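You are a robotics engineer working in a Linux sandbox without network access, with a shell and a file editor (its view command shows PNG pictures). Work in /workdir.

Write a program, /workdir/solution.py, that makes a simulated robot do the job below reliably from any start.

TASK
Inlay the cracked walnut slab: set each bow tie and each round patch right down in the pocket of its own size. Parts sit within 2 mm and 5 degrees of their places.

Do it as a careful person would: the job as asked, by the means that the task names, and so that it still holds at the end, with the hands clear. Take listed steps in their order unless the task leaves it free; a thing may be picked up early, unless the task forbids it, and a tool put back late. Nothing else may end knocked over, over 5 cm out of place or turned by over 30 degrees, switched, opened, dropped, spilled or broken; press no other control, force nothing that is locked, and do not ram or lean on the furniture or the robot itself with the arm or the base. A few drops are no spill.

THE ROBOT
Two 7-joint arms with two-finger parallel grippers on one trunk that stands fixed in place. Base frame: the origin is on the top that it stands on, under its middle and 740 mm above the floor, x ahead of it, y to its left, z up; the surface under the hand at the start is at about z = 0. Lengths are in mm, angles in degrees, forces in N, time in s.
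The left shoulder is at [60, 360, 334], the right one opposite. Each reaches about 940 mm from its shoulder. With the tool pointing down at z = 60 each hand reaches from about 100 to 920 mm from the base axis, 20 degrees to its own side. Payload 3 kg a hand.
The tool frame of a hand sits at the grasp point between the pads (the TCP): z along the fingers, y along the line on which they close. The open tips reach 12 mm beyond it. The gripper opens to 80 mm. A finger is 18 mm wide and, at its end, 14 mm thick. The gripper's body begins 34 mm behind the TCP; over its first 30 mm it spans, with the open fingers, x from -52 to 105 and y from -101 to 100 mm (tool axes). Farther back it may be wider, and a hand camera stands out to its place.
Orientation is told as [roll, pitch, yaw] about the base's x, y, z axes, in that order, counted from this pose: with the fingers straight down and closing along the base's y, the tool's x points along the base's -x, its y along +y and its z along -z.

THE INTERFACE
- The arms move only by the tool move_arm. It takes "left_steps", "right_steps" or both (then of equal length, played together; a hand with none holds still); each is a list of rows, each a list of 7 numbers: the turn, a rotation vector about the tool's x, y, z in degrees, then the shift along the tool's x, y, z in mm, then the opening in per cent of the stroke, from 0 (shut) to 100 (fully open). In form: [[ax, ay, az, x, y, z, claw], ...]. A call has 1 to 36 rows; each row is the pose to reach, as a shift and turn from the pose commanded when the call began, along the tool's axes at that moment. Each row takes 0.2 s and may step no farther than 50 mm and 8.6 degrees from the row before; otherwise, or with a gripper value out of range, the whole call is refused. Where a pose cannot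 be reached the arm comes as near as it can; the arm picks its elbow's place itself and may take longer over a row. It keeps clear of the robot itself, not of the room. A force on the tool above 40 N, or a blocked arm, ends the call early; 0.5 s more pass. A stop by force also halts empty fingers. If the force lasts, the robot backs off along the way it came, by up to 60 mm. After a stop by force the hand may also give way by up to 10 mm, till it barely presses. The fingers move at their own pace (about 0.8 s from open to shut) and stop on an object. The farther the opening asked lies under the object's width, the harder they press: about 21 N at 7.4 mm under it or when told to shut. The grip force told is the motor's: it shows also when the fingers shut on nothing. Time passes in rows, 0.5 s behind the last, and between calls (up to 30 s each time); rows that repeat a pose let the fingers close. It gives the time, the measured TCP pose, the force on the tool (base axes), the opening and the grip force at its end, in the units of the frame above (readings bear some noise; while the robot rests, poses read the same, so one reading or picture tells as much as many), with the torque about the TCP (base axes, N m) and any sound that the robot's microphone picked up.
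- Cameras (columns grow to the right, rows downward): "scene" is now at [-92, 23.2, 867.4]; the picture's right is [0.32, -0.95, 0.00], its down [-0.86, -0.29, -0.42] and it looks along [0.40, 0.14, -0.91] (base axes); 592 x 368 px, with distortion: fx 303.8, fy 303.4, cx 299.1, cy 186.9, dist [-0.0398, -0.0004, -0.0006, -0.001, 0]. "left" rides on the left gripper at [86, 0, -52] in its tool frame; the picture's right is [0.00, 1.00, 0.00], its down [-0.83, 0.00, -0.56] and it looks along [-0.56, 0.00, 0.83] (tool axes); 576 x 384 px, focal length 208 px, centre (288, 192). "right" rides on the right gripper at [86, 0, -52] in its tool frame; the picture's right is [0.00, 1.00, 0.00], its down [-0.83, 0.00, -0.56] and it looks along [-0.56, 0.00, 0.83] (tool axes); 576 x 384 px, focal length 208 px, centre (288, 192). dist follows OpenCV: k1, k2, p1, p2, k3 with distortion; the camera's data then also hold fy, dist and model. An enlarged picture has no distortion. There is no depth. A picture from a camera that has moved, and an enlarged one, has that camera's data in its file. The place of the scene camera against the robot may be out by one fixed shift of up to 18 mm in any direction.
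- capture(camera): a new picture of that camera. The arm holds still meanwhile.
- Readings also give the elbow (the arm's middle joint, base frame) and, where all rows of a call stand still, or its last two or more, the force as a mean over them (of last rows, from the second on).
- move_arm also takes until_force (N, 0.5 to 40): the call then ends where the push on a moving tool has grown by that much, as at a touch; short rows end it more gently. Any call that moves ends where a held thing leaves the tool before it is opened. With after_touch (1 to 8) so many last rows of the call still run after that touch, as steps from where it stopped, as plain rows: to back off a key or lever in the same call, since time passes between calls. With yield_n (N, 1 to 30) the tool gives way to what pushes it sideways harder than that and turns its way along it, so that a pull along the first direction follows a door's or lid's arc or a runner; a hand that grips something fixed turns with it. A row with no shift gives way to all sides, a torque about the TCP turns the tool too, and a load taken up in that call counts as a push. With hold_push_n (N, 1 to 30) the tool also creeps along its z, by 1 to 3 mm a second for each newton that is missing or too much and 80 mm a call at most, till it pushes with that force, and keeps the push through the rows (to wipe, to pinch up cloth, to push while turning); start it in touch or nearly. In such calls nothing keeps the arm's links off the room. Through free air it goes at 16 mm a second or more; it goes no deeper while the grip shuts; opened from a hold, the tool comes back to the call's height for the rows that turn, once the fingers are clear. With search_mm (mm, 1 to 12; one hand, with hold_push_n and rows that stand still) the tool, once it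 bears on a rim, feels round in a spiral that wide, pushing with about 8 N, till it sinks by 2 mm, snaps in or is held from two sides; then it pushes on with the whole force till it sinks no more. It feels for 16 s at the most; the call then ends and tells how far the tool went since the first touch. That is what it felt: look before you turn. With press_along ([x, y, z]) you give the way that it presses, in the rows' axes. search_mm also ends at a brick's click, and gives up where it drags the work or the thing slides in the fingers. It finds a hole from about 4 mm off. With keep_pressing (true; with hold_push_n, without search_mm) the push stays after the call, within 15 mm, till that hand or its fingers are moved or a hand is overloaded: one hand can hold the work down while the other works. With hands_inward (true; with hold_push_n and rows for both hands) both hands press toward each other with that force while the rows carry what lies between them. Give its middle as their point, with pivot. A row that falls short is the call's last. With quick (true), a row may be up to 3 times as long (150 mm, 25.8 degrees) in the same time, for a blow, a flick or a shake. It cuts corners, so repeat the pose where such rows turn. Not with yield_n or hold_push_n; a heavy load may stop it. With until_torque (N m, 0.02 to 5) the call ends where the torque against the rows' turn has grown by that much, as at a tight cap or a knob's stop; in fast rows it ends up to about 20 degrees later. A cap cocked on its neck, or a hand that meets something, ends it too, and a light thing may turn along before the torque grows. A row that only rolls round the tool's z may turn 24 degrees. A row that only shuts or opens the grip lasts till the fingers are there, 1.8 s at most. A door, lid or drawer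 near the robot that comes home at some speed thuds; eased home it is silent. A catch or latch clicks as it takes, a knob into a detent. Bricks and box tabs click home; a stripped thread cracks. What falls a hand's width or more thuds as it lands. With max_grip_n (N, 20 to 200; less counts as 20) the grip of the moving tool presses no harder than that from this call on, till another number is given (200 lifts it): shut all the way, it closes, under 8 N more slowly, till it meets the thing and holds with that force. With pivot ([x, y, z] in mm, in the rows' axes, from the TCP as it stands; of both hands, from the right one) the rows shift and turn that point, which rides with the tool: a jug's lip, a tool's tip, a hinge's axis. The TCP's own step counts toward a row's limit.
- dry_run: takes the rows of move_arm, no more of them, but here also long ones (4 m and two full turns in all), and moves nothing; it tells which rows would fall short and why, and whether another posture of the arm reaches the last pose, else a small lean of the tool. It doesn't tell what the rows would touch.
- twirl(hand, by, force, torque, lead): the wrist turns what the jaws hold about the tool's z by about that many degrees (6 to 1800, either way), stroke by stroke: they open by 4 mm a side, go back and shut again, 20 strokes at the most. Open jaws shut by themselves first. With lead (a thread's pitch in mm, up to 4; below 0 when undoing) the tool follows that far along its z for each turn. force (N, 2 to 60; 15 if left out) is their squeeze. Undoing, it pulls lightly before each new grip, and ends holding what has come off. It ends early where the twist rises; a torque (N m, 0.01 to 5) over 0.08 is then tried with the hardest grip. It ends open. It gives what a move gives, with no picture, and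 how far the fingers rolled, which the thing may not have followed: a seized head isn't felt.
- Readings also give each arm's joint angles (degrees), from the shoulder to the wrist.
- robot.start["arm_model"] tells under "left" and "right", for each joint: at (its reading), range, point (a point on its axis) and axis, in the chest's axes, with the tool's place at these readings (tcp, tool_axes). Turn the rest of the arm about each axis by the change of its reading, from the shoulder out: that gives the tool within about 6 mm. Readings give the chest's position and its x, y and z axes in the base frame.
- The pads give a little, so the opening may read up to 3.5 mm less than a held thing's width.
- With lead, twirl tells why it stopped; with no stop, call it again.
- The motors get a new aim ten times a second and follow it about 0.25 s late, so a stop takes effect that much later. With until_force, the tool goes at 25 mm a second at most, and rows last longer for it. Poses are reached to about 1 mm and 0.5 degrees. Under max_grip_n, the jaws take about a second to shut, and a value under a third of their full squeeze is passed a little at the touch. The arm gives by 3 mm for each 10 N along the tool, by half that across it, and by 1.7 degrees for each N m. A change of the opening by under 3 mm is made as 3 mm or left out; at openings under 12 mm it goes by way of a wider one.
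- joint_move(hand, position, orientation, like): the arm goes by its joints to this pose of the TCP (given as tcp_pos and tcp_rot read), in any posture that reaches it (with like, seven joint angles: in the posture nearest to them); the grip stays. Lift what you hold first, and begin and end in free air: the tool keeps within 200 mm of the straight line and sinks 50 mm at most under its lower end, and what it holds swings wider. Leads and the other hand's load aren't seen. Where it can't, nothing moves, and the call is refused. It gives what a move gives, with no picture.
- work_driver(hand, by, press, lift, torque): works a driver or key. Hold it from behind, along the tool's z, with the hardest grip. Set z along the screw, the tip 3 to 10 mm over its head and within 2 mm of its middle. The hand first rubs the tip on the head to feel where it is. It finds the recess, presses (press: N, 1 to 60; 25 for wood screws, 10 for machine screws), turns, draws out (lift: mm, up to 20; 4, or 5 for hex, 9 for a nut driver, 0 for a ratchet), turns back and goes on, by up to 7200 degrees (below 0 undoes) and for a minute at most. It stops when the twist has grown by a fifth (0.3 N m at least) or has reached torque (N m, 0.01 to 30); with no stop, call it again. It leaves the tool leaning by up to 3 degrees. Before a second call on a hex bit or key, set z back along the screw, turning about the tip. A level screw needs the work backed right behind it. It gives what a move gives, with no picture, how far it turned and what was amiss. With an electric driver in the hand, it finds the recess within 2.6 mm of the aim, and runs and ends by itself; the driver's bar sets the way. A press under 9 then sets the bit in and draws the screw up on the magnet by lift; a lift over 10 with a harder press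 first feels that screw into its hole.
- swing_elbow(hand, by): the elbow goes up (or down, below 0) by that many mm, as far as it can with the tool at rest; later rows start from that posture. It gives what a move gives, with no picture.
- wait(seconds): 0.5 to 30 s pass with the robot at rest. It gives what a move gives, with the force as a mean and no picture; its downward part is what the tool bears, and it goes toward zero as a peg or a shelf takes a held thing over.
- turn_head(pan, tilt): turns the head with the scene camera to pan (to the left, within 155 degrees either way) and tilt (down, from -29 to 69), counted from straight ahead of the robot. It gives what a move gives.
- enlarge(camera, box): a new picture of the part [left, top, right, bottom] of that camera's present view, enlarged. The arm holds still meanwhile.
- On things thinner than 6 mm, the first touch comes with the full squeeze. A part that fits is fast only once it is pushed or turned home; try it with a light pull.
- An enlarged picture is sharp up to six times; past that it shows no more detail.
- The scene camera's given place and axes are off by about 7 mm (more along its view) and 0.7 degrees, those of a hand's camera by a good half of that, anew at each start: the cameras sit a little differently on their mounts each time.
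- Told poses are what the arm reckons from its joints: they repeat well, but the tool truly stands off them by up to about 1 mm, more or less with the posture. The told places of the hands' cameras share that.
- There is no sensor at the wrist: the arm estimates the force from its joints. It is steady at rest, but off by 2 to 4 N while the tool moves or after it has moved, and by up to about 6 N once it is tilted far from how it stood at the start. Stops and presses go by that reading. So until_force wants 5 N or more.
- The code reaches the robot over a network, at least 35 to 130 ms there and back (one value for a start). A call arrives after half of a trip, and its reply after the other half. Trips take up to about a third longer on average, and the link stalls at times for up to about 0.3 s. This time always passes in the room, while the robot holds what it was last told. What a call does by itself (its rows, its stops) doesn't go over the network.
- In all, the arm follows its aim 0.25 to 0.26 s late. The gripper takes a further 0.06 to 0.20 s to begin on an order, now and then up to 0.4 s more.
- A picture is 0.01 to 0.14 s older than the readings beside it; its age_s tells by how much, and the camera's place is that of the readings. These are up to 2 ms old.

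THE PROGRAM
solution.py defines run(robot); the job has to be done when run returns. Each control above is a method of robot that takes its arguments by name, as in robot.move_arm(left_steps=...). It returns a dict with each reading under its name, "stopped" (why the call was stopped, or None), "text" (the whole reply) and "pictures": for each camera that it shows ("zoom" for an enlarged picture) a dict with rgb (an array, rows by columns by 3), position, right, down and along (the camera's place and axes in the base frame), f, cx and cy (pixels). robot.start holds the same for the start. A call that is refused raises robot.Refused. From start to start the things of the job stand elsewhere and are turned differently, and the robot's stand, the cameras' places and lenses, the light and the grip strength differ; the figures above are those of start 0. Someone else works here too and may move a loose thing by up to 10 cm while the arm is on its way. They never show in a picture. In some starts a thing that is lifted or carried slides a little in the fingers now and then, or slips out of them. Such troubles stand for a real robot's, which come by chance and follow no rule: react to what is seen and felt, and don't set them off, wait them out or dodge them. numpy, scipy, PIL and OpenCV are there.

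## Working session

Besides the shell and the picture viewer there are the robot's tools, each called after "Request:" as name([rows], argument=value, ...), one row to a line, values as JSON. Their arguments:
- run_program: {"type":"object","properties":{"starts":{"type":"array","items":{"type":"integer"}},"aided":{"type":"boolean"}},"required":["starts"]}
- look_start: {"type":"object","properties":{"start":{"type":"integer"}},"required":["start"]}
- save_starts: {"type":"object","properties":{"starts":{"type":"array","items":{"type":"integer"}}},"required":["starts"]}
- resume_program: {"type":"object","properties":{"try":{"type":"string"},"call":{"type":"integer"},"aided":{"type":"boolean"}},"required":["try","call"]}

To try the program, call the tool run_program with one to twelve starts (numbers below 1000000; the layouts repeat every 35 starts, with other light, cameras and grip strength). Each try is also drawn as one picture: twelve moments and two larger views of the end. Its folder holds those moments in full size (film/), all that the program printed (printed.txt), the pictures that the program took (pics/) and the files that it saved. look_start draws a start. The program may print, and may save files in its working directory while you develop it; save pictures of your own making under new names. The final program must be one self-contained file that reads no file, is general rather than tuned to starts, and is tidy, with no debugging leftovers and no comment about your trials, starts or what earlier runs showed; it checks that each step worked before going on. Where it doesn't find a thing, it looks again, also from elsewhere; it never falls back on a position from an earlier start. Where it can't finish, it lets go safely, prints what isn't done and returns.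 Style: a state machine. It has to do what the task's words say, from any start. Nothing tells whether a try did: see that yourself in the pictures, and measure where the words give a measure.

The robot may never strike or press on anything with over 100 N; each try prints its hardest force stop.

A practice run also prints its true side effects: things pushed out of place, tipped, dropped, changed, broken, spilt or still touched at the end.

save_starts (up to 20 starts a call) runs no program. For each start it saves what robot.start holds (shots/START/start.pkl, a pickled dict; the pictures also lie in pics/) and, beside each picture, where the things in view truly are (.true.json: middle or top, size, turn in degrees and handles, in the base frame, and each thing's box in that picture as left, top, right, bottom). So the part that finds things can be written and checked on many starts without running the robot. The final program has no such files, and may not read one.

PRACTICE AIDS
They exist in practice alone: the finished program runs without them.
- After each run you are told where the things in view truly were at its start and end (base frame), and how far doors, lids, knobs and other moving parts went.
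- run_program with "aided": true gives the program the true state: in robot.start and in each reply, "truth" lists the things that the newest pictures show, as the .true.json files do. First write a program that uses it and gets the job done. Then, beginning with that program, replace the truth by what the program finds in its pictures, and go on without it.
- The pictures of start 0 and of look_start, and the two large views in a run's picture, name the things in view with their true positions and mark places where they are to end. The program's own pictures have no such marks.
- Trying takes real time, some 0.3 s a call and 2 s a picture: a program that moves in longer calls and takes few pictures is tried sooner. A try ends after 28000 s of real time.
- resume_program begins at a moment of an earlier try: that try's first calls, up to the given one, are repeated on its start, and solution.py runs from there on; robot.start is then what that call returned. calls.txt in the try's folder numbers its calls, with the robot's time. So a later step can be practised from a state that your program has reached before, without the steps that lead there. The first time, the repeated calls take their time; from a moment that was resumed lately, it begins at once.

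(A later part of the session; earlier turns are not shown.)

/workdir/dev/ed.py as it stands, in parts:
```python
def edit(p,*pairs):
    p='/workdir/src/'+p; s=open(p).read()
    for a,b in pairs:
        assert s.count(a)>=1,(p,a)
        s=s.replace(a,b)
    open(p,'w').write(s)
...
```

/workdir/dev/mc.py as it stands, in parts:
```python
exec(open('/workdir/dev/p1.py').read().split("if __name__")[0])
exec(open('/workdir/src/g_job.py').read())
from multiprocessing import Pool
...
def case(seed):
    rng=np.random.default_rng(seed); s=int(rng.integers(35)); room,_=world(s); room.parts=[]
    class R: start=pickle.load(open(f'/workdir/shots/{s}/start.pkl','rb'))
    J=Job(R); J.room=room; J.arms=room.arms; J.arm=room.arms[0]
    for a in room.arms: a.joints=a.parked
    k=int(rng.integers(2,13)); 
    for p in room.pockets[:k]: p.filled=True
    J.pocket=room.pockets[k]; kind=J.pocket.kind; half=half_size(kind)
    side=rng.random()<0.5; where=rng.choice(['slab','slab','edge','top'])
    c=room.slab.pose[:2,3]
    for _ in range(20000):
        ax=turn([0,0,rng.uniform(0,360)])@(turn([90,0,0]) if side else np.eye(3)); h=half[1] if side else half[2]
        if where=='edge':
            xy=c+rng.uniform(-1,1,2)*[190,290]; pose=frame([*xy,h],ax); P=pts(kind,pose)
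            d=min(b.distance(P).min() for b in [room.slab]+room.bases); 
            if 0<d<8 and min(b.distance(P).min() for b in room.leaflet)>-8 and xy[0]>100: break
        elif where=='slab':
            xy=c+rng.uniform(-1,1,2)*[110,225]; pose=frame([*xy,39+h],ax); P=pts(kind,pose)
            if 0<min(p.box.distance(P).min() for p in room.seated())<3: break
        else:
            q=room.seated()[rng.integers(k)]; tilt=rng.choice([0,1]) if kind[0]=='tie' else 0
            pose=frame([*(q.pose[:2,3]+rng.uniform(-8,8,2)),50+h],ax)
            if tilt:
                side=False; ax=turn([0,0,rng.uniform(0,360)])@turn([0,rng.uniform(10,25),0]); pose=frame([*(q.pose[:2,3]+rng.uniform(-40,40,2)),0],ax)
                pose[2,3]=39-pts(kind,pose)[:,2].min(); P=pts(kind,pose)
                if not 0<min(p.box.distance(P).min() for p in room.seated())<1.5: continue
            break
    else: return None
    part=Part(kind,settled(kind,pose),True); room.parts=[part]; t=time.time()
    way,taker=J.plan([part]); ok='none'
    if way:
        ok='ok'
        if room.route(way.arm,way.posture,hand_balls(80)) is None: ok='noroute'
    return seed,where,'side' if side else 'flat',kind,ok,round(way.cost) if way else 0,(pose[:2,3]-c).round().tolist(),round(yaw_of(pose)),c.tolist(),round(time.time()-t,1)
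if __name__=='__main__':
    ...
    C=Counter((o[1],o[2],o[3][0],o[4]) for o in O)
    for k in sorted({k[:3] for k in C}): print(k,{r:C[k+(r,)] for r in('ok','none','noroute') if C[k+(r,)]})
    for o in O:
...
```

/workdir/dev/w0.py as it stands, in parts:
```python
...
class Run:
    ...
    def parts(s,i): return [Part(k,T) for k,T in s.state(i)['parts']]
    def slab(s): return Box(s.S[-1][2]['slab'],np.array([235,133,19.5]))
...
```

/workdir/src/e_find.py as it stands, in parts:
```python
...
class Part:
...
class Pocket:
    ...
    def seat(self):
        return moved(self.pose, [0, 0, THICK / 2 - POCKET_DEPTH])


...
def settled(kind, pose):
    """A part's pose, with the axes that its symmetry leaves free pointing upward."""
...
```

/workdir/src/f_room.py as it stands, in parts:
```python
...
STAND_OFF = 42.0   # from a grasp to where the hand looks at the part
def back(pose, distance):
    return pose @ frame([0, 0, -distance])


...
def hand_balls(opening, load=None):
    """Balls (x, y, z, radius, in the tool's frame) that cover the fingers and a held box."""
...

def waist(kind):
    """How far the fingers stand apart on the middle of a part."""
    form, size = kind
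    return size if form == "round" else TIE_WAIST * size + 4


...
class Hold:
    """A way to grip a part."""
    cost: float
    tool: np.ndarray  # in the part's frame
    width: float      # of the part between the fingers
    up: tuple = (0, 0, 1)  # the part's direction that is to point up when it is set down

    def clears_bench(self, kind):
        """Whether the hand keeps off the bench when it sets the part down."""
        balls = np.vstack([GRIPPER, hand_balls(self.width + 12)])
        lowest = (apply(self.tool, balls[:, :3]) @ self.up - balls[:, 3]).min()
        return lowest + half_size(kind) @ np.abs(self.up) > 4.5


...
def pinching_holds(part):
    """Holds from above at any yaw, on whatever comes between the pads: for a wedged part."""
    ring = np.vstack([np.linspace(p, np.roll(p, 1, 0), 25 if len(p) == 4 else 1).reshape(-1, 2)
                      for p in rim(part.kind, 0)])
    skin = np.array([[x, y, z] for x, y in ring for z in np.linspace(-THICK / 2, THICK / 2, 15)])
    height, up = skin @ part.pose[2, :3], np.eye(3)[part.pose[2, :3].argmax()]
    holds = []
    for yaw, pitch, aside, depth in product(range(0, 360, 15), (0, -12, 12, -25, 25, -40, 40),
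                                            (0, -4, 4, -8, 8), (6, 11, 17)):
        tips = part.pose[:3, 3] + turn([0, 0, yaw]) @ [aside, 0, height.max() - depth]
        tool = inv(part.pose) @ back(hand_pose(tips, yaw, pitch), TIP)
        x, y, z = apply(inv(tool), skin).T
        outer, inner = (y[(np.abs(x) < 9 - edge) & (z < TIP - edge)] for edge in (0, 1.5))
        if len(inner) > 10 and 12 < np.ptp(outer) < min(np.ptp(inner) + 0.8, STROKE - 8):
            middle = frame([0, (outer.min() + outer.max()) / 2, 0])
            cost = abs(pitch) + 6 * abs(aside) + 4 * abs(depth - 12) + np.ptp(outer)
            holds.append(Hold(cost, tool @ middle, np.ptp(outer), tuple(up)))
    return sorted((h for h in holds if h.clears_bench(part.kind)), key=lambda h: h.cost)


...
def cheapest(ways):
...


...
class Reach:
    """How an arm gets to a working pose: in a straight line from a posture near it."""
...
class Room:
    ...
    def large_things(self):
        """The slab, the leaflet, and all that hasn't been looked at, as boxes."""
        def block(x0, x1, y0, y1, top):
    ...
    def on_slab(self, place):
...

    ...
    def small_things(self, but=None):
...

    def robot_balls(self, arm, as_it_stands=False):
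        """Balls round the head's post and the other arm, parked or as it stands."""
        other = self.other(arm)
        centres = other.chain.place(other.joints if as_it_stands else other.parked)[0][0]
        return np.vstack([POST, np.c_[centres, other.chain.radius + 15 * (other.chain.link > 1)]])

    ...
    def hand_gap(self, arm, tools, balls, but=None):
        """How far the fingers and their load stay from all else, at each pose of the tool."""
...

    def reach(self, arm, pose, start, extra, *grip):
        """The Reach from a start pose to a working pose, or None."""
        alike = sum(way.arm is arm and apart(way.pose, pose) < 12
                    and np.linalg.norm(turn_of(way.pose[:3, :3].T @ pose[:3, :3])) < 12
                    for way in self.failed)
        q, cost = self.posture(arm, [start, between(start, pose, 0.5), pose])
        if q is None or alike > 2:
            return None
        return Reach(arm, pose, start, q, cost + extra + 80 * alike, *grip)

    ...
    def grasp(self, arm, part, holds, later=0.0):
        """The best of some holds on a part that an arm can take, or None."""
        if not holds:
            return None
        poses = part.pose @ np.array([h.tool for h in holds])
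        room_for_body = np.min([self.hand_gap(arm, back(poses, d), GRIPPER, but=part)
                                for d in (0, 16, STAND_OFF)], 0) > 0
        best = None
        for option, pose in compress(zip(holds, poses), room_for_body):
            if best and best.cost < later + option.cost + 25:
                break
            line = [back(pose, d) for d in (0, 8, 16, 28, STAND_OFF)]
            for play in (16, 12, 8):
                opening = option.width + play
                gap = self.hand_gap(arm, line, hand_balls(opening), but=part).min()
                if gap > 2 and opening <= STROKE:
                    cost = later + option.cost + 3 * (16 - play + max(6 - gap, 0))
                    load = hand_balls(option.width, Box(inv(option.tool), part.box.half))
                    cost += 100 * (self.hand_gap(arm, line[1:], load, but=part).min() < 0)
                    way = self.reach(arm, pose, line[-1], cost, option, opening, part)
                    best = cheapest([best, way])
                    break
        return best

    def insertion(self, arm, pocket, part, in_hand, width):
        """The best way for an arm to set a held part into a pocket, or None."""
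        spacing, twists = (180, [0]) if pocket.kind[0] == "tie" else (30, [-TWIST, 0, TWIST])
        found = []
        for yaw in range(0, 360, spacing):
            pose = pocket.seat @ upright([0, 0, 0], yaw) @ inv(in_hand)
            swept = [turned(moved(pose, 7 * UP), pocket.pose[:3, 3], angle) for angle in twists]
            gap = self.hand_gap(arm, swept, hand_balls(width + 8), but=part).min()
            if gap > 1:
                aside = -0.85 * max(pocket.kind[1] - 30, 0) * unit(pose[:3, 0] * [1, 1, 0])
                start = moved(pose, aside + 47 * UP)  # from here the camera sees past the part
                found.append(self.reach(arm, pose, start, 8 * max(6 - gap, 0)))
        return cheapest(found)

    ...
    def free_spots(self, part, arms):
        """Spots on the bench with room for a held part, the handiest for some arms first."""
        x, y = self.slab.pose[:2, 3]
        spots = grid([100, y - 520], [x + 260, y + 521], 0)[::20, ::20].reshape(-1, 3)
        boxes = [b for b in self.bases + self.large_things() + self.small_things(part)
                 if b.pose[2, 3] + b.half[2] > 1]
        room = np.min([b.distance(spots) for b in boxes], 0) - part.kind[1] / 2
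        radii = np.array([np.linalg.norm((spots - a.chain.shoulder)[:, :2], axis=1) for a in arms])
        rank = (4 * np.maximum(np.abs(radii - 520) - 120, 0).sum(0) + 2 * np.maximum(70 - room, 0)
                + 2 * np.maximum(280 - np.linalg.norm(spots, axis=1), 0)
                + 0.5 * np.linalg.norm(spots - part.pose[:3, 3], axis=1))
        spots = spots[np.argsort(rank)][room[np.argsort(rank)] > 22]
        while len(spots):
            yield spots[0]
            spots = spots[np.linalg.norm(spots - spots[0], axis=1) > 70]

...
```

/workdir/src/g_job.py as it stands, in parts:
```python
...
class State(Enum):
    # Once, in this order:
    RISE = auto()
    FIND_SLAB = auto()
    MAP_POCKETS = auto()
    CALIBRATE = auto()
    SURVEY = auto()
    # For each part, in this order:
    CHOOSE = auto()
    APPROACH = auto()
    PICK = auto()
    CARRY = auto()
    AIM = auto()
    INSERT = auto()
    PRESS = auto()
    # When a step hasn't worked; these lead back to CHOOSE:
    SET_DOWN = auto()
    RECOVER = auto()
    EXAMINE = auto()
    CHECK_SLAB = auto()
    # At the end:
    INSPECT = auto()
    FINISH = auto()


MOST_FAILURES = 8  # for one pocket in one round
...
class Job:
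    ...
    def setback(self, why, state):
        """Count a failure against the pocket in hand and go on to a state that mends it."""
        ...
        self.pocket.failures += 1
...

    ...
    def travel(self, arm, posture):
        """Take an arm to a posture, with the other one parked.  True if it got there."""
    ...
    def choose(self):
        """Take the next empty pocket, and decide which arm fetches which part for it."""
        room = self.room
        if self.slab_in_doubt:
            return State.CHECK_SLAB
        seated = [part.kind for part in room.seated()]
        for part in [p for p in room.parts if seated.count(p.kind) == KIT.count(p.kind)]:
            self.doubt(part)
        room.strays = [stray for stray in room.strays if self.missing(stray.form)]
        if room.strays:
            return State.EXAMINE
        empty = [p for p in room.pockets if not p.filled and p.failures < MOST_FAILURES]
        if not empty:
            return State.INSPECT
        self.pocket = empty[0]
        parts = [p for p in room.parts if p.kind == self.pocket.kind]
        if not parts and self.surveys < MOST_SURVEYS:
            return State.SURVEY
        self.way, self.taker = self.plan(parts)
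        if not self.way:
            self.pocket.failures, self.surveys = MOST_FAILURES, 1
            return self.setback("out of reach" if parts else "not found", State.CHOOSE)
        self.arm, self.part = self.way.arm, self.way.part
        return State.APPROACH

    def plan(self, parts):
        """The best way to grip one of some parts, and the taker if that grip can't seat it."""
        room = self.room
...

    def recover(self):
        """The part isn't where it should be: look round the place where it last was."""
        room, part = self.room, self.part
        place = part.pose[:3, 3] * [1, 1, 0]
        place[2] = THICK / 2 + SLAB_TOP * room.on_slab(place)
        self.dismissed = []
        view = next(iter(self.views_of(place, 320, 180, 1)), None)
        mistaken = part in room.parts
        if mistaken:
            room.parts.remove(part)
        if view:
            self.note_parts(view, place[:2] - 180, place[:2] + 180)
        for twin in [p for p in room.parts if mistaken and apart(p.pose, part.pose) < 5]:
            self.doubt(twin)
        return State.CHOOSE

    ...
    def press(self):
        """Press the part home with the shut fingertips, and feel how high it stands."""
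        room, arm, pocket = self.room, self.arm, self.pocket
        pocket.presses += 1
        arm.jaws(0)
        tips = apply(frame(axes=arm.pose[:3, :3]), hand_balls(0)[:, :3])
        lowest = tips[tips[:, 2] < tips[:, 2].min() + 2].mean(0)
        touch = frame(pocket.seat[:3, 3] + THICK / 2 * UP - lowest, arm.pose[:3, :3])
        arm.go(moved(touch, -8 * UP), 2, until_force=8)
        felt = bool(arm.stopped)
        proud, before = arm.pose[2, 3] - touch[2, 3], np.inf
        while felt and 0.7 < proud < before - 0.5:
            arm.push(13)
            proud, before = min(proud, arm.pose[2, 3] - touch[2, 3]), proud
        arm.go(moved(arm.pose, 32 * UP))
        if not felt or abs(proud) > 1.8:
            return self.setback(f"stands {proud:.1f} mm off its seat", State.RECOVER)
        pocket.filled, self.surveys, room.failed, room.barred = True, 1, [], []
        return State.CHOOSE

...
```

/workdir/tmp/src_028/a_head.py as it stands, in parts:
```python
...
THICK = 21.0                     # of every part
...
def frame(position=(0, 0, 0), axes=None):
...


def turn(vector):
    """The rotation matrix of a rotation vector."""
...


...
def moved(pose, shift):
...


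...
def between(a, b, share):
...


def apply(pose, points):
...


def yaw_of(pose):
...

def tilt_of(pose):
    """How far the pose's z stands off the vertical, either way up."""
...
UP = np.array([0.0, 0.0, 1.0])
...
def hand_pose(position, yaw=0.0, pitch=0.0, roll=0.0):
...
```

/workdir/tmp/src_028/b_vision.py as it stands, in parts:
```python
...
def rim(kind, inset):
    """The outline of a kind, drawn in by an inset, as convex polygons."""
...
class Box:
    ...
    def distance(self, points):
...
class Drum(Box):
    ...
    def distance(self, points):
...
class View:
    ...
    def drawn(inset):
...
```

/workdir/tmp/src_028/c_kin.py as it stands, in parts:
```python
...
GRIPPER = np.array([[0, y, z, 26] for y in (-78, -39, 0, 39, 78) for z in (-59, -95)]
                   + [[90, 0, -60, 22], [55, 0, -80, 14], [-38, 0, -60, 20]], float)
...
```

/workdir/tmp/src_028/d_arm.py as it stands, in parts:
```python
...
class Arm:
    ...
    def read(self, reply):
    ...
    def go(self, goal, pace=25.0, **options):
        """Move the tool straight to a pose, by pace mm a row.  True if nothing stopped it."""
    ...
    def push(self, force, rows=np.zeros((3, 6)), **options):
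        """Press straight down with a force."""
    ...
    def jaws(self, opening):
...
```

View /workdir/runs/031_start49/film.png

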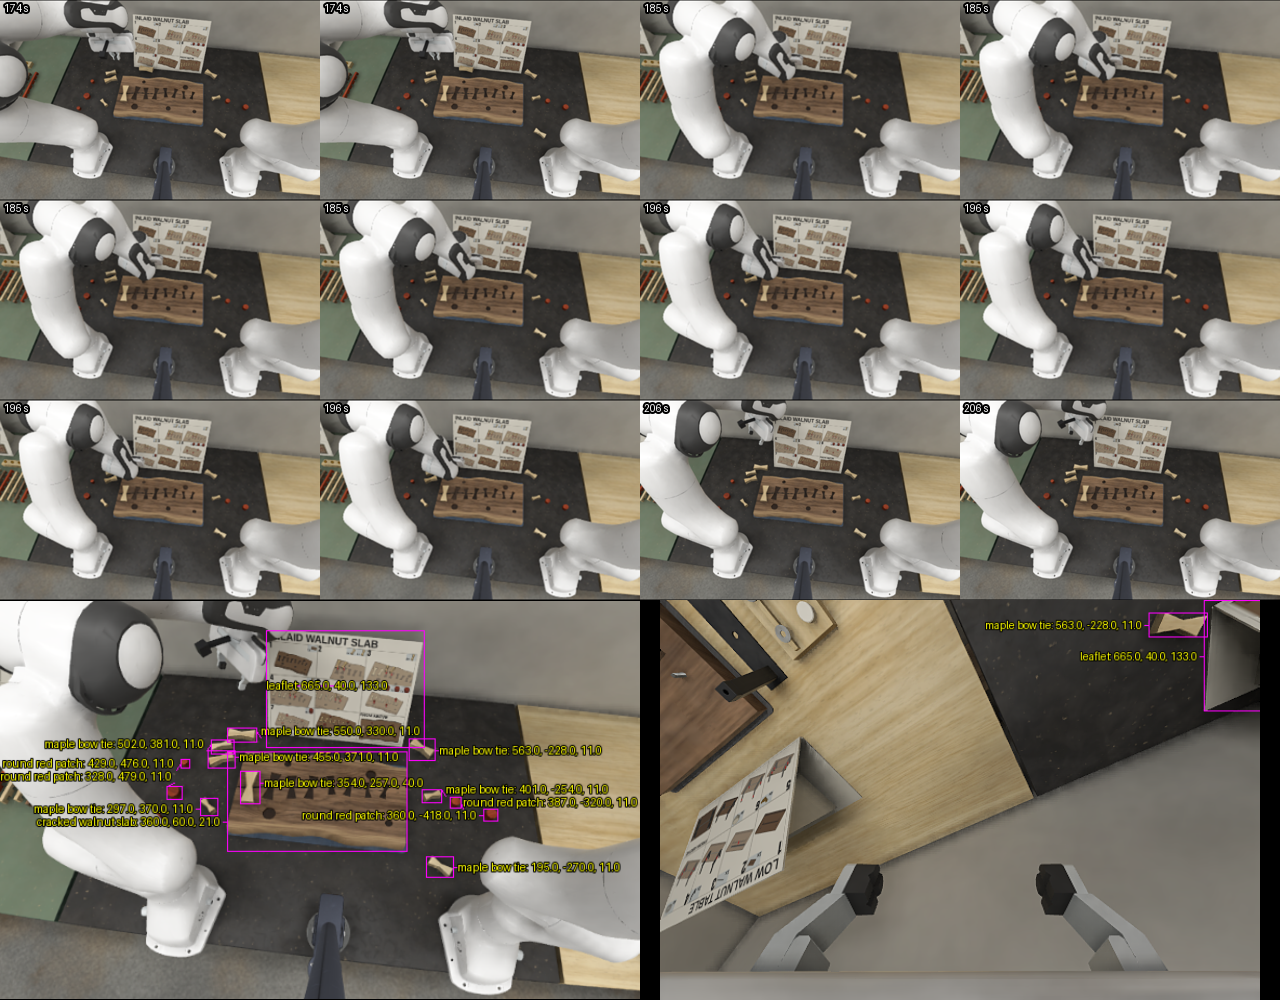

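```bash
cd /workdir; dev/sum.sh runs/028_start49; cat src/e_find.py | sed -n 1,140p; grep -n "class Box" -A32 src/b_vision.py
```

```text
--- runs/028_start49
60:SURVEY |151:SET_DOWN|156:#117 t174.4 joint l  [421.9, 270.6, 261.7] [-8.6, 16.9, -5.0] F [-0.2, -0.9, -1.3] w 0.0 q [11, -16, -1, 145, 10, 68, 0] ['heard: thud', 'stopped |158:84 mm bow tie: slipped out of the fingers|167:84 mm bow tie: out of reach|312:SET_DOWN|656:20 mm round patch: slipped out of the fingers|681:SET_DOWN|733:INSPECT|738:SURVEY|765:84 mm bow tie: out of reach|767:INSPECT|771:SURVEY|798:84 mm bow tie: out of reach|800:INSPECT|805:Not seated: 84 mm bow tie|
# ------------------------------------------------------------------ finding things

@dataclass(eq=False)
class Part:
    kind: tuple
    pose: np.ndarray
    examined: bool = False  # its pose comes from several views, and need not be level

    @property
    def box(self):
        return (Bow if self.kind[0] == "tie" else Drum)(self.pose, half_size(self.kind))


@dataclass(eq=False)
class Stray:
    """What may be a part, but not one that lies flat on the bench."""
    form: str
    place: np.ndarray
    size: float = np.inf  # of its area that can't be the slab's own wood


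@dataclass(eq=False)
class Pocket:
    kind: tuple
    pose: np.ndarray  # at the middle of its rim
    filled: bool = False
    failures: int = 0
    presses: int = 0  # on the part that now lies in or on it

    @property
    def seat(self):
        return moved(self.pose, [0, 0, THICK / 2 - POCKET_DEPTH])


def leaflet_boxes(pose):
    """The two leaning sheets of a folded leaflet standing at a pose, with room to spare."""
    length, depth, height = LEAFLET_SIZE
    lean = np.degrees(np.arctan2(depth / 2, height))
    half = np.array([length / 2 + 10, 4, np.hypot(depth / 2, height) / 2 + 6])
    return [Box(pose @ frame([0, s * depth / 4, height / 2], turn([s * lean, 0, 0])), half)
            for s in (-1, 1)]


def top_view(views, mask_of, points):
    """A mask over a grid of points, as all the views that show a point agree on it."""
    plan = np.full(points.shape[:2], np.inf)
    for view in views:
        shown = np.where(visible(view, points), view.sample(mask_of(view), points), np.inf)
        plan = np.minimum(plan, shown)
    return np.where(np.isfinite(plan), plan, 0)


def find_slab(views):
    """The box of the slab, or None."""
    low = np.array([50, -650])
    plan = np.uint8(top_view(views, View.walnut, grid(low, [700, 650], SLAB_TOP)) > 0.5)
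    plan = cv2.morphologyEx(plan, cv2.MORPH_CLOSE, np.ones((9, 9)))
    plan = cv2.morphologyEx(plan, cv2.MORPH_OPEN, np.ones((35, 35)))
    for outline in cv2.findContours(plan, cv2.RETR_EXTERNAL, cv2.CHAIN_APPROX_SIMPLE)[0]:
        middle, size, yaw = cv2.minAreaRect(outline)
        if np.abs(np.sort(size)[::-1] - SLAB_SIZE).max() < 45:
            pose = upright([*(low + middle), SLAB_TOP / 2], yaw + 90 * (size[0] < size[1]))
            return Box(pose, np.array([*SLAB_SIZE, SLAB_TOP]) / 2)
    return None


def find_leaflet(view, slab):
    """The pose of the leaflet, from the line where its paper meets the bench, or None."""
    x, y = slab.pose[:2, 3]
    points = grid([x + SLAB_SIZE[1] / 2, y - 480], [x + WORK_AREA[0], y + 480], 0)
    paper = cv2.morphologyEx(np.uint8(top_view([view], View.paper, points) > 0.5),
                             cv2.MORPH_OPEN, np.ones((7, 3)))
    rows = np.flatnonzero(paper.any(1))
    front = points[rows, paper[rows].argmax(1)]
    foot, best = front[:0], 0
    for yaw in np.arange(-35, 35, 0.5):
        depth = front @ turn([0, 0, yaw])[:, 0]
        near = np.abs(depth[::8, None] - depth) < 2.5
        if near.sum(1).max(initial=0) > len(foot):
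            foot, best = front[near[near.sum(1).argmax()]], yaw
    if len(foot) < 0.7 * LEAFLET_SIZE[0]:
        return None
    axes = turn([0, 0, best])
    ends = np.percentile(foot @ axes[:, 1], [0.5, 99.5])
    if abs(ends[1] - ends[0] - LEAFLET_SIZE[0]) > 25:
        return None
    middle = [np.mean(foot @ axes[:, 0]) + LEAFLET_SIZE[1] / 2, ends.mean(), 0]
    return upright(axes @ middle, best + 90)


def fit_pocket(view, kind, guess, stretch=1e-4):
    """Fit a pocket's rim to where the brightness of the wood round it falls off."""
    around = apply(guess, silhouette(view, layers(kind, [(0, -5)]), guess)[0])
    around = around[view.sees(around)]
    if not len(around):
        return Fit(guess, 0.0, 0.0)
    brightness = np.exp(view.light - np.median(view.sample(view.light, around[None])))
    slack = [3, 3, 0.3, 0, 0, 3 if kind[0] == "tie" else 0]
    return fit_shape(view, -2 * brightness, pocket_shape(kind), guess, slack, stretch=stretch)


def find_pockets(view, slab):
    """The empty pockets that a view shows whole."""
    outline = apply(slab.pose, corners(slab.half))
    low = np.round(outline.min(0)[:2])
    points = grid(low, outline.max(0)[:2], SLAB_TOP)
    light = np.uint8(view.sample(view.light, points) * 40)
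    dark = (cv2.medianBlur(light, 81).astype(float) - light) / 40
    plan = ramp(dark, 0.2, 0.55) * visible(view, points) * (slab.distance(points - [0, 0, 20]) < -8)
    pockets = []
    for kind, place, yaw, _ in find_outlines(plan, low, KINDS, 0.5):
        fit = fit_pocket(view, kind, upright([*place, SLAB_TOP], yaw), stretch=0.04)
        wanted = sum(p.kind == kind for p in pockets) < KIT.count(kind)
        if wanted and fit.seen > 0.9 and fit.agree > 0.5:
            pockets.append(Pocket(kind, fit.pose))
    return pockets


def calibrate(views, sightings, pockets):
    """The camera's mount and the pockets' places that make several views agree.

    sightings holds the pockets found in each view.  Also gives the median misfit in mm.
    """
    pairs = []
    for view, found in zip(views, sightings):
        for seen, (i, pocket) in product(found, enumerate(pockets)):
            if seen.kind == pocket.kind and apart(seen.pose, pocket.pose) < 22:
                pairs.append((view, i, view.project(seen.pose[:3, 3])))
    start = np.array([p.pose[:3, 3] for p in pockets])

    def places(x):
        return start + np.c_[x[6:].reshape(-1, 2), np.zeros(len(start))]

    def misfit(x):
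        at, mount = places(x), step(x[:6])
        return np.ravel([(view.project(at[i], view.told @ mount) - uv) / view.pixels_per_mm(at[i])
                         for view, i, uv in pairs])
    doubt = np.r_[6, 6, 8, 0.6, 0.6, 0.6, np.full(2 * len(start), 15)] / 0.3
    x = least_squares(lambda x: np.r_[misfit(x), x / doubt], np.zeros(len(doubt)),
                      loss="soft_l1", f_scale=0.3).x
49:class Box:
50-    pose: np.ndarray
51-    half: np.ndarray
52-
53-    def distance(self, points):
54-        out = np.abs(apply(inv(self.pose), points)) - self.half
55-        return np.linalg.norm(np.maximum(out, 0), axis=-1) + np.minimum(out.max(-1), 0)
56-
57-    def blocks(self, eye, points):
58-        """Whether the box lies between an eye and each point."""
59-        local = inv(self.pose)
60-        start = apply(local, eye)
61-        way = apply(local, points) - start + 1e-9
62-        a, b = (-self.half - start) / way, (self.half - start) / way
63-        enter, leave = np.minimum(a, b).max(-1), np.maximum(a, b).min(-1)
64-        return (enter < leave) & (enter < 1) & (leave > 0)
65-
66-
67-class Drum(Box):
68-    """A cylinder about its own z."""
69-
70-    def distance(self, points):
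71-        x, y, z = np.moveaxis(apply(inv(self.pose), points), -1, 0)
72-        return super().distance(apply(self.pose, np.stack([np.hypot(x, y), 0 * y, z], -1)))
73-
74-
75-class Bow(Box):
76-    """A bow tie along its own x."""
77-
78-    def distance(self, points):
79-        x, y, _ = np.moveaxis(np.abs(apply(inv(self.pose), points)), -1, 0)
80-        flank = (y - TIE_WAIST * self.half[0] - TIE_SLOPE * x) / np.hypot(1, TIE_SLOPE)
81-        return np.maximum(super().distance(points), flank)
```

```bash
cd /workdir; cp -r src tmp/src_031; cat dev/ed.py; cat > tmp/e.py <<'EOF'
exec(open('/workdir/dev/ed.py').read())
edit('f_room.py',
('''def waist(kind):''','''def touching(place, axes):
    """The tool's pose in which its shut fingertips bear on a place from above."""
    tips = hand_balls(0)[:, :3] @ axes.T
    return frame(place - tips[tips[:, 2] < tips[:, 2].min() + 2].mean(0), axes)


def skin_of(kind):
    """Points all over a part's sides."""
    ring = np.vstack([np.linspace(p, np.roll(p, 1, 0), 25 if len(p) == 4 else 1).reshape(-1, 2)
                      for p in rim(kind, 0)])
    return np.array([[x, y, z] for x, y in ring for z in np.linspace(-THICK / 2, THICK / 2, 15)])


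def waist(kind):'''),
('''    ring = np.vstack([np.linspace(p, np.roll(p, 1, 0), 25 if len(p) == 4 else 1).reshape(-1, 2)
                      for p in rim(part.kind, 0)])
    skin = np.array([[x, y, z] for x, y in ring for z in np.linspace(-THICK / 2, THICK / 2, 15)])
''','''    skin = skin_of(part.kind)
'''),
('''    def robot_balls(self''','''    def round_about(self, part):
        """All else that stands on the bench."""
        return [b for b in self.bases + self.large_things() + self.small_things(part)
                if b.pose[2, 3] + b.half[2] > 1]

    def robot_balls(self'''),
('''        boxes = [b for b in self.bases + self.large_things() + self.small_things(part)
                 if b.pose[2, 3] + b.half[2] > 1]
        room = np.min([b.distance(spots) for b in boxes], 0) - part.kind[1] / 2
''','''        room = np.min([b.distance(spots) for b in self.round_about(part)], 0) - part.kind[1] / 2
'''),
('''    def insertion(self''','''    def ways_out(self, part):
        """Straight slides along the bench that give a hemmed-in part room, shortest first."""
        skin, found = apply(part.pose, skin_of(part.kind))[::7], []
        for bearing in range(0, 360, 3):
            shifts = np.arange(0, 350, 10)[:, None] * turn([0, 0, bearing])[:, 0]
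            gaps = np.array([box.distance(skin + shifts[:, None]).min(1)
                             for box in self.round_about(part)])
            clear = np.logical_and.accumulate((gaps > np.minimum(gaps[:, :1], 3) - 1).all(0))
            found += list(shifts[clear & (gaps.min(0) > 35)][:1])
        return sorted(found, key=np.linalg.norm)

    def slide(self, part):
        """A Reach onto a hemmed-in part's top and a way out along which it can be drawn."""
        top = part.pose[:3, 3] + (part.box.half @ np.abs(part.pose[2, :3])) * UP
        poses = [touching(top + turn([0, 0, yaw]) @ [aside, 0, 0], hand_pose(top, yaw, pitch)[:3, :3])
                 for aside, pitch, yaw in product((0, -5, 5), (0, -8, 8, -15, 15, -25, 25, -35, 35),
                                                  range(0, 360, 30))]
        balls = np.vstack([hand_balls(0), GRIPPER])
        for shift in self.ways_out(part)[:12:3]:
            found = []
            for arm, pose in product(self.arms, poses):
                line = [back(pose, STAND_OFF)] + [moved(pose, s * shift) for s in np.linspace(0, 1, 9)]
                gap = self.hand_gap(arm, line, balls, but=part).min()
                if gap > 2:
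                    posture, cost = self.posture(arm, line)
                    if posture is not None:
                        found.append(Reach(arm, pose, line[0], posture, cost + 8 * max(8 - gap, 0), part=part))
                if len(found) > 5:
                    break
            if found:
                return cheapest(found), shift
        return None, None

    def insertion(self'''))
EOF
python3 tmp/e.py; cat dev/p1.py | head -40
```

```text
def edit(p,*pairs):
    p='/workdir/src/'+p; s=open(p).read()
    for a,b in pairs:
        assert s.count(a)>=1,(p,a)
        s=s.replace(a,b)
    open(p,'w').write(s)
def block(p,start,end,new):
    p='/workdir/src/'+p; s=open(p).read(); i=s.index(start); j=s.index(end,i) if end else len(s)
    open(p,'w').write(s[:i]+new+s[j:])
import os,pickle,time,sys,glob,json
for f in sorted(glob.glob('/workdir/src/[a-f]_*.py')): exec(compile(open(f).read(),f,'exec'))
LAY=[(('tie',96),355,157,4),(('tie',84),367,97,-8),(('tie',72),370,41,7),(('tie',72),375,-13,-5),(('tie',60),388,-67,10),(('tie',60),389,-119,-12),(('tie',48),385,-169,8),(('tie',48),387,-217,-15),(('round',35),283,89,0),(('round',30),435,-176,0),(('round',25),293,-91,0),(('round',20),444,64,0),(('round',20),291,-231,0)]
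def world(s):
    class R: start=pickle.load(open(f'/workdir/shots/{s}/start.pkl','rb'))
    T={}
    L=[t for f in glob.glob(f'/workdir/shots/{s}/pics/*.true.json') for t in json.load(open(f))['things']]
    for f in glob.glob(f'/workdir/runs/00[67]_start{s}/truth.pkl'): L+=pickle.load(open(f,'rb'))
    for t in L: T[(t['name'],tuple(t['centre']))]=t
    T=list(T.values())
    arms=[Arm(R,h) for h in SIDE]; room=Room(arms)
    sl=[t for t in T if 'slab' in t['name']]
    c=np.array(sl[0]['centre'][:2]) if sl else np.array([310,-190.])
    room.slab=Box(upright([*c,19.5],90),np.array([235,133,19.5]))
    lf=[t for t in T if t['name']=='leaflet' and abs(t['centre'][1]-c[1])<300]
    room.leaflet=leaflet_boxes(upright([*lf[0]['centre'][:2],0],lf[0]['yaw']) if lf else upright([c[0]+290,c[1],0],90))
    room.pockets=[Pocket(k,upright([x-360+c[0],y+40+c[1],39],a)) for k,x,y,a in LAY]
    for t in T:
        if 'bow tie' in t['name'] or 'round red' in t['name']:
            room.parts.append(Part(('tie' if 'tie' in t['name'] else 'round',int(round(t['size'][0]))),upright([*t['centre'][:2],10.5],t['yaw'])))
    return room,bool(lf)
if __name__=='__main__':
  for s in eval(sys.argv[1]):
    room,lf=world(s); t0=time.time(); out=[]; n=len(room.parts)
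    if os.environ.get('Q1'):
        for a in room.arms:
            q1=float(os.environ['Q1']); a.parked=np.array([q1,-3,-32-q1,116,0,70,0.])
    park={a:a.parked for a in room.arms}
    for a in room.arms: a.joints=park[a]
    def go(a,q,balls):
        room.other(a).joints=park[room.other(a)]
        r=room.route(a,q,balls)
        if r is None and len(sys.argv)>2:
            for x in (a.joints,q): print('  X',x.round(),a.chain.place(x)[1][0,:3,3].round(),room.arm_gap(a,x).round(),room.arm_gap(a,x,True).round(),room.hand_gap(a,a.chain.place(x)[1],balls).round())
        a.joints=q
        return 'X' if r is None else str(len(r))
    for pk in room.pockets:
        P=[p for p in room.parts if p.kind==pk.kind]
        if not P: out.append('-'); pk.filled=True; continue
        w=waist(pk.kind); opts=[]; INS=[]
```

```bash
cd /workdir; cat > tmp/e.py <<'EOF'
exec(open('/workdir/dev/ed.py').read())
block('f_room.py','    def slide(self','    def insertion(self','''    def slide(self, part):
        """The best way to bear on a hemmed-in part's top and draw it out, or None."""
        top = part.pose[:3, 3] + (part.box.half @ np.abs(part.pose[2, :3])) * UP
        balls, best = np.vstack([hand_balls(0), GRIPPER]), None
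        for shift, aside, pitch, yaw, arm in product(
                self.ways_out(part)[:12:3], (0, -5, 5), (0, -8, 8, -15, 15, -25, 25, -35, 35),
                range(0, 360, 30), self.arms):
            cost = np.linalg.norm(shift) + 6 * abs(aside) + abs(pitch)
            if best and best.cost < cost + 50:
                continue
            pose = touching(top + turn([0, 0, yaw]) @ [aside, 0, 0], hand_pose(top, yaw, pitch))
            start = back(pose, STAND_OFF)
            onward = [moved(pose, share * shift) for share in np.linspace(0, 1, 9)]
            gap = self.hand_gap(arm, [start, *onward], balls, but=part).min()
            if gap > 2:
                way = self.reach(arm, pose, start, cost + 8 * max(8 - gap, 0), onward, part=part)
                best = cheapest([best, way])
        return best

''')
edit('f_room.py',
('''def touching(place, axes):
    """The tool's pose in which its shut fingertips bear on a place from above."""
    tips = hand_balls(0)[:, :3] @ axes.T
    return frame(place - tips[tips[:, 2] < tips[:, 2].min() + 2].mean(0), axes)
''','''def touching(place, tool):
    """The tool's pose, shifted so that its shut fingertips bear on a place from above."""
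    tips = apply(tool, hand_balls(0)[:, :3])
    return moved(tool, place - tips[tips[:, 2] < tips[:, 2].min() + 2].mean(0))
'''),
('''    cost: float
    hold: Hold = None
''','''    cost: float
    onward: list = ()  # poses to be passed after the working one
    hold: Hold = None
'''),
('''extra, *grip):''','''extra, onward=(), **grip):'''),
('''[start, between(start, pose, 0.5), pose])''','''[start, between(start, pose, 0.5), pose, *onward])'''),
('''80 * alike, *grip)''','''80 * alike, onward, **grip)'''),
('''way = self.reach(arm, pose, line[-1], cost, option, opening, part)''',
'''way = self.reach(arm, pose, line[-1], cost,
                                     hold=option, opening=opening, part=part)'''),
)
edit('g_job.py',
('''    EXAMINE = auto()
''','''    EXAMINE = auto()
    DRAW_OUT = auto()
'''),
('''        tips = apply(frame(axes=arm.pose[:3, :3]), hand_balls(0)[:, :3])
        lowest = tips[tips[:, 2] < tips[:, 2].min() + 2].mean(0)
        touch = frame(pocket.seat[:3, 3] + THICK / 2 * UP - lowest, arm.pose[:3, :3])
''','''        touch = touching(pocket.seat[:3, 3] + THICK / 2 * UP, arm.pose)
'''),
('''        self.way, self.taker = self.plan(parts)
        if not self.way:
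            self.pocket.failures, self.surveys = MOST_FAILURES, 1
            return self.setback("out of reach" if parts else "not found", State.CHOOSE)
        self.arm, self.part = self.way.arm, self.way.part
        return State.APPROACH
''','''        self.way, self.taker = self.plan(parts)
        if not self.way and self.rounds:  # still hemmed in, with the other loose parts gone
            self.way = cheapest(room.slide(p) for p in parts if not room.on_slab(p.pose[:3, 3]))
        if not self.way:
            self.pocket.failures, self.surveys = MOST_FAILURES, 1
            return self.setback("out of reach" if parts else "not found", State.CHOOSE)
        self.arm, self.part = self.way.arm, self.way.part
        return State.APPROACH if self.way.hold else State.DRAW_OUT
'''),
('''    def recover(self):''','''    def draw_out(self):
        """Bear on a part that can't be gripped where it lies, and slide it into the open."""
        arm, way, part = self.arm, self.way, self.part
        self.room.failed.append(way)
        if not self.travel(arm, way.posture):
            return self.setback("no way to it", State.CHOOSE)
        arm.jaws(0)
        if arm.go(moved(way.pose, 7 * UP), until_force=10):
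            if not arm.go(moved(way.pose, -6 * UP), 3, until_force=6):
                arm.push(6)
                arm.go(moved(arm.pose, (way.onward[-1] - way.pose)[:3, 3]), 10, until_force=10)
                part.pose = moved(part.pose, (arm.pose - way.pose)[:3, 3] * [1, 1, 0])
        arm.go(back(arm.pose, STAND_OFF))
        self.room.parts.remove(part)
        return self.setback("was hemmed in", State.RECOVER)

    def recover(self):'''))
EOF
python3 tmp/e.py; grep -n "Reach(" src/*.py
sed -i "s/for b in room.leaflet)>-8/for b in room.leaflet)>-4/" dev/mc.py
python3 - <<'EOF'
s=open('/workdir/dev/mc.py').read()
s=s.replace("ok='none'\n","ok='none'\n    if not way and where=='edge': way=room.slide(part)\n").replace("ok='ok'\n","ok='ok' if way.hold else 'drag'\n").replace("('ok','none','noroute')","('ok','drag','none','noroute')").replace("where=rng.choice(['slab','slab','edge','top'])","where=rng.choice(['slab','slab','edge','top']); where=os.environ.get('W',where)").replace("round(time.time()-t,1)","way and not way.hold and (way.arm.name,(way.onward[-1]-way.pose)[:2,3].round().tolist(),round(yaw_of(way.pose)),round(tilt_of(way.pose)),way.posture.round().tolist()),round(time.time()-t,1)")
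open('/workdir/dev/mc.py','w').write(s)
EOF
time W=edge python3 dev/mc.py "range(160)"
```

```text
src/f_room.py:303:        return Reach(arm, pose, start, q, cost + extra + 80 * alike, onward, **grip)
src/f_room.py:375:                found.append(Reach(arm, pose, pose, posture, cost + 10 * max(5 - np.min(gaps), 0)))
('edge', 'flat', 'round') {'ok': 44, 'none': 9}
('edge', 'flat', 'tie') {'ok': 32, 'none': 6}
('edge', 'side', 'round') {'ok': 28, 'drag': 2, 'none': 6}
('edge', 'side', 'tie') {'ok': 21, 'drag': 4, 'none': 8}
10 edge side ('round', 20) none 0 [154.0, -159.0] 50 [360.0, 160.0] None 4.2
19 edge flat ('tie', 48) none 0 [163.0, -37.0] -30 [360.0, -140.0] None 8.4
27 edge side ('round', 30) none 0 [155.0, -115.0] -50 [360.0, 160.0] None 9.4
28 edge flat ('round', 20) none 0 [-151.0, -229.0] -34 [310.0, -190.0] None 10.0
31 edge side ('round', 20) drag 293 [151.0, 198.0] -117 [310.0, 110.0] ('left', [-8.0, 160.0], 180, 8, [4.0, 10.0, 0.0, 160.0, -17.0, 2.0, 21.0]) 6.2
36 edge side ('tie', 72) drag 132 [165.0, -164.0] -123 [310.0, -190.0] ('right', [5.0, -100.0], 180, 0, [0.0, 10.0, 0.0, 153.0, -0.0, 17.0, 1.0]) 3.0
37 edge flat ('round', 30) none 0 [149.0, 174.0] 75 [360.0, 160.0] None 4.9
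38 edge side ('tie', 48) drag 248 [-139.0, -247.0] 174 [360.0, -140.0] ('left', [4.0, -40.0], 30, 15, [37.0, 79.0, 65.0, 69.0, -57.0, 62.0, -55.0]) 11.1
39 edge flat ('tie', 48) none 0 [165.0, -47.0] 167 [310.0, -190.0] None 8.9
44 edge side ('tie', 72) none 0 [173.0, -51.0] -138 [310.0, -190.0] None 6.9
45 edge flat ('round', 35) none 0 [152.0, -234.0] 138 [360.0, -140.0] None 9.7
46 edge side ('round', 20) drag 357 [145.0, -0.0] -91 [360.0, 160.0] ('left', [28.0, 269.0], 180, 8, [30.0, 18.0, -6.0, 144.0, -9.0, 11.0, 33.0]) 5.1
64 edge flat ('round', 20) none 0 [143.0, -159.0] -167 [360.0, 160.0] None 8.0
65 edge flat ('tie', 72) none 0 [176.0, 65.0] 152 [360.0, 160.0] None 6.6
68 edge flat ('tie', 48) none 0 [160.0, -142.0] -128 [360.0, 160.0] None 8.3
69 edge flat ('round', 35) none 0 [153.0, 128.0] -166 [360.0, 160.0] None 8.7
78 edge flat ('tie', 48) none 0 [165.0, 11.0] 156 [360.0, -40.0] None 8.3
79 edge side ('round', 20) none 0 [152.0, 230.0] -30 [310.0, -190.0] None 7.0
81 edge side ('tie', 48) none 0 [159.0, -165.0] 12 [310.0, -190.0] None 8.0
84 edge flat ('round', 25) none 0 [147.0, 148.0] 142 [360.0, 60.0] None 8.8
85 edge side ('tie', 72) none 0 [-162.0, 214.0] -114 [360.0, 160.0] None 6.6
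99 edge flat ('tie', 48) none 0 [164.0, -147.0] -140 [360.0, 160.0] None 9.2
103 edge side ('tie', 60) none 0 [156.0, 131.0] 80 [310.0, 110.0] None 3.1
107 edge side ('round', 30) none 0 [147.0, 222.0] -100 [310.0, -190.0] None 3.4
111 edge side ('tie', 72) drag 36 [-159.0, -188.0] 73 [360.0, 160.0] ('left', [-30.0, 3.0], -150, 0, [73.0, 10.0, -2.0, 153.0, 1.0, 17.0, 99.0]) 4.1
113 edge side ('tie', 72) drag 44 [155.0, 207.0] 75 [360.0, 160.0] ('left', [32.0, 24.0], 180, 0, [-0.0, 14.0, -0.0, 146.0, 0.0, 20.0, -1.0]) 3.5
123 edge side ('round', 30) none 0 [151.0, -94.0] 115 [360.0, 160.0] None 9.1
128 edge side ('round', 30) none 0 [-185.0, 182.0] -101 [360.0, 160.0] None 9.1
131 edge flat ('round', 30) none 0 [-185.0, 224.0] -106 [360.0, 160.0] None 9.0
138 edge flat ('round', 35) none 0 [153.0, 70.0] -66 [360.0, 60.0] None 8.7
142 edge side ('tie', 72) none 0 [-171.0, 202.0] -64 [360.0, 160.0] None 6.5
149 edge side ('tie', 72) none 0 [-188.0, 133.0] -146 [360.0, 160.0] None 6.6
152 edge side ('tie', 60) none 0 [169.0, 185.0] -140 [310.0, -190.0] None 7.3
156 edge side ('tie', 72) none 0 [173.0, -45.0] 31 [310.0, -190.0] None 6.7
159 edge flat ('round', 25) none 0 [-152.0, -240.0] 122 [310.0, -190.0] None 9.5
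max time 20.5
real	5m56.122s
user	11m25.469s
sys	0m10.910s
```

```bash
cd /workdir; cat > dev/mc2.py <<'EOF'
s=open('/workdir/dev/mc.py').read().split("    part=Part(kind,settled")[0]+"    part=Part(kind,settled(kind,pose),True); room.parts=[part]; return J,room,part\n"
exec(s); os.environ['W']='edge'
def dbg(seed):
    J,room,part=case(seed); W=room.ways_out(part); skin=apply(part.pose,skin_of(part.kind))
    top=part.pose[:3,3]+(part.box.half@np.abs(part.pose[2,:3]))*UP; balls=np.vstack([hand_balls(0),GRIPPER]); G=[]
    for aside,pitch,yaw in product((0,-5,5),(0,-8,8,-15,15,-25,25,-35,35),range(0,360,30)):
        pose=touching(top+turn([0,0,yaw])@[aside,0,0],hand_pose(top,yaw,pitch))
        g=room.hand_gap(room.arms[0],[pose,back(pose,42)],balls,but=part).min()
        gg=max([room.hand_gap(room.arms[0],[moved(pose,s*w) for s in np.linspace(0,1,9)],balls,but=part).min() for w in W[:12:3]] or [-99]) if g>-6 else -99
        G.append((round(min(g,gg),1),round(g,1),aside,pitch,yaw,pose))
    G.sort(key=lambda g:(-g[0],-g[1])); 
    return seed,part.kind,'slab',round(room.slab.distance(skin).min(),1),'leaf',round(min(b.distance(skin).min() for b in room.leaflet),1),'ways',len(W),[w[:2].round().tolist() for w in W[:2]],[(*map(float,g[:5]),[round(min(999,room.posture(a,[g[5]])[1])) for a in room.arms]) for g in G[:2]]
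with Pool(2) as p:
    for o in p.map(dbg,eval(sys.argv[1]),1): print(*o)
EOF
python3 dev/mc2.py "[10,19,27,28,37,39,44,45,64,65,68,69,78,79,81,84,85,99,103,107,123,128,131,138,142,149,152,156,159]"
```

```text
10 ('round', 20) slab 7.0 leaf 3.1 ways 0 [] [(-99.0, 2.1, -5.0, -8.0, 0.0, [999, 999]), (-99.0, 1.9, -5.0, -15.0, 0.0, [999, 999])]
19 ('tie', 48) slab 4.3 leaf -4.0 ways 55 [[90.0, 5.0], [90.0, -5.0]] [(-27.4, -3.3, 0.0, 35.0, 180.0, [999, 999]), (-27.7, 1.4, 5.0, 35.0, 180.0, [999, 999])]
27 ('round', 30) slab 4.0 leaf -4.0 ways 57 [[68.0, 15.0], [67.0, -22.0]] [(-20.3, -5.4, -5.0, -25.0, 60.0, [999, 999]), (-22.6, -5.4, 5.0, 25.0, 240.0, [999, 999])]
28 ('round', 20) slab 7.8 leaf 327.5 ways 25 [[3.0, -50.0], [5.0, -50.0]] [(-3.5, -3.5, -5.0, -35.0, 120.0, [999, 999]), (-3.5, -3.5, -5.0, -35.0, 150.0, [999, 999])]
37 ('round', 30) slab 1.1 leaf -0.7 ways 1 [[0.0, 150.0]] [(1.5, 1.5, -5.0, -8.0, 0.0, [999, 999]), (1.3, 1.3, -5.0, 35.0, 150.0, [999, 999])]
39 ('tie', 48) slab 6.4 leaf -4.0 ways 57 [[80.0, 8.0], [77.0, 21.0]] [(-26.8, -6.0, 5.0, 35.0, 150.0, [999, 999]), (-26.8, -6.0, 5.0, 35.0, 210.0, [999, 999])]
44 ('tie', 72) slab 6.1 leaf -4.0 ways 60 [[99.0, 10.0], [98.0, 21.0]] [(-28.1, 3.9, 5.0, 35.0, 210.0, [999, 284]), (-28.5, -2.5, 0.0, 35.0, 150.0, [999, 999])]
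45 ('round', 35) slab 1.2 leaf -4.0 ways 62 [[80.0, 8.0], [77.0, 21.0]] [(-20.6, -2.4, -5.0, -35.0, 60.0, [999, 999]), (-21.3, -2.7, -5.0, -35.0, 30.0, [999, 111])]
64 ('round', 20) slab 0.1 leaf -0.2 ways 6 [[23.0, -108.0], [28.0, -106.0]] [(-2.4, -0.6, -5.0, -15.0, 0.0, [999, 999]), (-3.0, -3.0, 0.0, -15.0, 30.0, [58, 48])]
65 ('tie', 72) slab 4.8 leaf -4.0 ways 60 [[99.0, 10.0], [98.0, 21.0]] [(-25.6, -1.7, 5.0, 35.0, 180.0, [999, 999]), (-27.0, -3.4, -5.0, -15.0, 180.0, [999, 999])]
68 ('tie', 48) slab 4.6 leaf -4.0 ways 54 [[41.0, -57.0], [44.0, -54.0]] [(-24.0, -4.0, 5.0, 35.0, 210.0, [999, 999]), (-28.1, -5.1, 0.0, -8.0, 180.0, [999, 999])]
69 ('round', 35) slab 2.2 leaf -3.7 ways 56 [[90.0, 5.0], [88.0, 19.0]] [(-4.5, -1.8, 5.0, 35.0, 120.0, [96, 999]), (-5.4, -2.2, -5.0, -15.0, 0.0, [999, 999])]
78 ('tie', 48) slab 6.3 leaf -4.0 ways 57 [[99.0, 10.0], [98.0, 21.0]] [(-27.9, 4.3, 0.0, 35.0, 210.0, [72, 94]), (-28.3, 3.4, 5.0, 35.0, 210.0, [72, 96])]
79 ('round', 20) slab 4.7 leaf -0.1 ways 5 [[-21.0, 98.0], [-26.0, 97.0]] [(1.5, 1.5, -5.0, -15.0, 0.0, [999, 999]), (0.7, 0.7, 0.0, 35.0, 210.0, [999, 999])]
81 ('tie', 48) slab 0.2 leaf -4.0 ways 55 [[37.0, -82.0], [99.0, 10.0]] [(-2.1, -0.9, -5.0, -35.0, 60.0, [999, 95]), (-3.5, -0.6, 0.0, -35.0, 60.0, [999, 999])]
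84 ('round', 25) slab 1.5 leaf -4.0 ways 59 [[80.0, 8.0], [77.0, 21.0]] [(-24.6, -3.9, 5.0, 35.0, 180.0, [999, 999]), (-25.9, -5.8, 0.0, 35.0, 180.0, [999, 999])]
85 ('tie', 72) slab 7.5 leaf 306.6 ways 23 [[5.0, 90.0], [9.0, 90.0]] [(10.1, 10.1, -5.0, -25.0, 210.0, [214, 999]), (9.8, 9.8, 0.0, -35.0, 210.0, [999, 999])]
99 ('tie', 48) slab 6.3 leaf -4.0 ways 55 [[99.0, 10.0], [98.0, 21.0]] [(-27.8, 2.8, 5.0, 35.0, 150.0, [93, 72]), (-28.6, 2.8, 5.0, 35.0, 210.0, [73, 87])]
103 ('tie', 60) slab 7.6 leaf 0.2 ways 0 [] [(-99.0, 4.9, -5.0, -8.0, 0.0, [50, 47]), (-99.0, 4.4, 5.0, 35.0, 180.0, [193, 63])]
107 ('round', 30) slab 1.0 leaf 5.0 ways 0 [] [(-99.0, 8.0, 0.0, -15.0, 0.0, [52, 48]), (-99.0, 7.0, -5.0, -15.0, 0.0, [55, 50])]
123 ('round', 30) slab 2.3 leaf -4.0 ways 57 [[68.0, 15.0], [70.0, 0.0]] [(-22.3, -3.1, 5.0, 35.0, 240.0, [999, 999]), (-23.2, -5.7, 5.0, 35.0, 180.0, [999, 999])]
128 ('round', 30) slab 39.2 leaf 346.0 ways 14 [[4.0, -80.0], [-5.0, -90.0]] [(-99.0, -11.6, -5.0, -25.0, 210.0, [999, 999]), (-99.0, -12.8, -5.0, -25.0, 150.0, [999, 999])]
131 ('round', 30) slab 36.8 leaf 397.7 ways 26 [[24.0, 55.0], [22.0, 56.0]] [(2.3, 2.3, -5.0, -35.0, 210.0, [999, 999]), (-2.6, -2.6, 0.0, -35.0, 210.0, [999, 999])]
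138 ('round', 35) slab 2.8 leaf -4.0 ways 59 [[80.0, 8.0], [77.0, 21.0]] [(-26.6, -4.4, -5.0, -15.0, 0.0, [999, 999]), (-27.5, -2.1, 5.0, -15.0, 180.0, [999, 999])]
142 ('tie', 72) slab 12.7 leaf 294.4 ways 13 [[-9.0, 90.0], [5.0, 100.0]] [(1.2, 1.2, -5.0, -35.0, 210.0, [999, 999]), (0.9, 0.9, -5.0, -25.0, 210.0, [231, 999])]
149 ('tie', 72) slab 19.5 leaf 368.2 ways 19 [[-24.0, -55.0], [-19.0, -57.0]] [(-2.4, -2.4, 0.0, -25.0, 120.0, [999, 999]), (-2.6, -2.6, 0.0, -25.0, 180.0, [999, 999])]
152 ('tie', 60) slab 6.6 leaf -4.0 ways 56 [[90.0, 5.0], [88.0, 19.0]] [(-16.1, -4.7, -5.0, -35.0, 300.0, [98, 98]), (-21.7, -4.7, 5.0, 35.0, 120.0, [98, 56])]
156 ('tie', 72) slab 3.6 leaf -4.0 ways 56 [[80.0, 0.0], [90.0, 5.0]] [(-26.6, -4.6, 5.0, -8.0, 180.0, [999, 999]), (-27.8, -4.6, -5.0, -25.0, 0.0, [999, 999])]
159 ('round', 25) slab 7.1 leaf 377.0 ways 38 [[3.0, -50.0], [5.0, -50.0]] [(1.4, 1.4, 0.0, -35.0, 150.0, [999, 999]), (1.4, 1.4, -5.0, -35.0, 120.0, [999, 999])]
```

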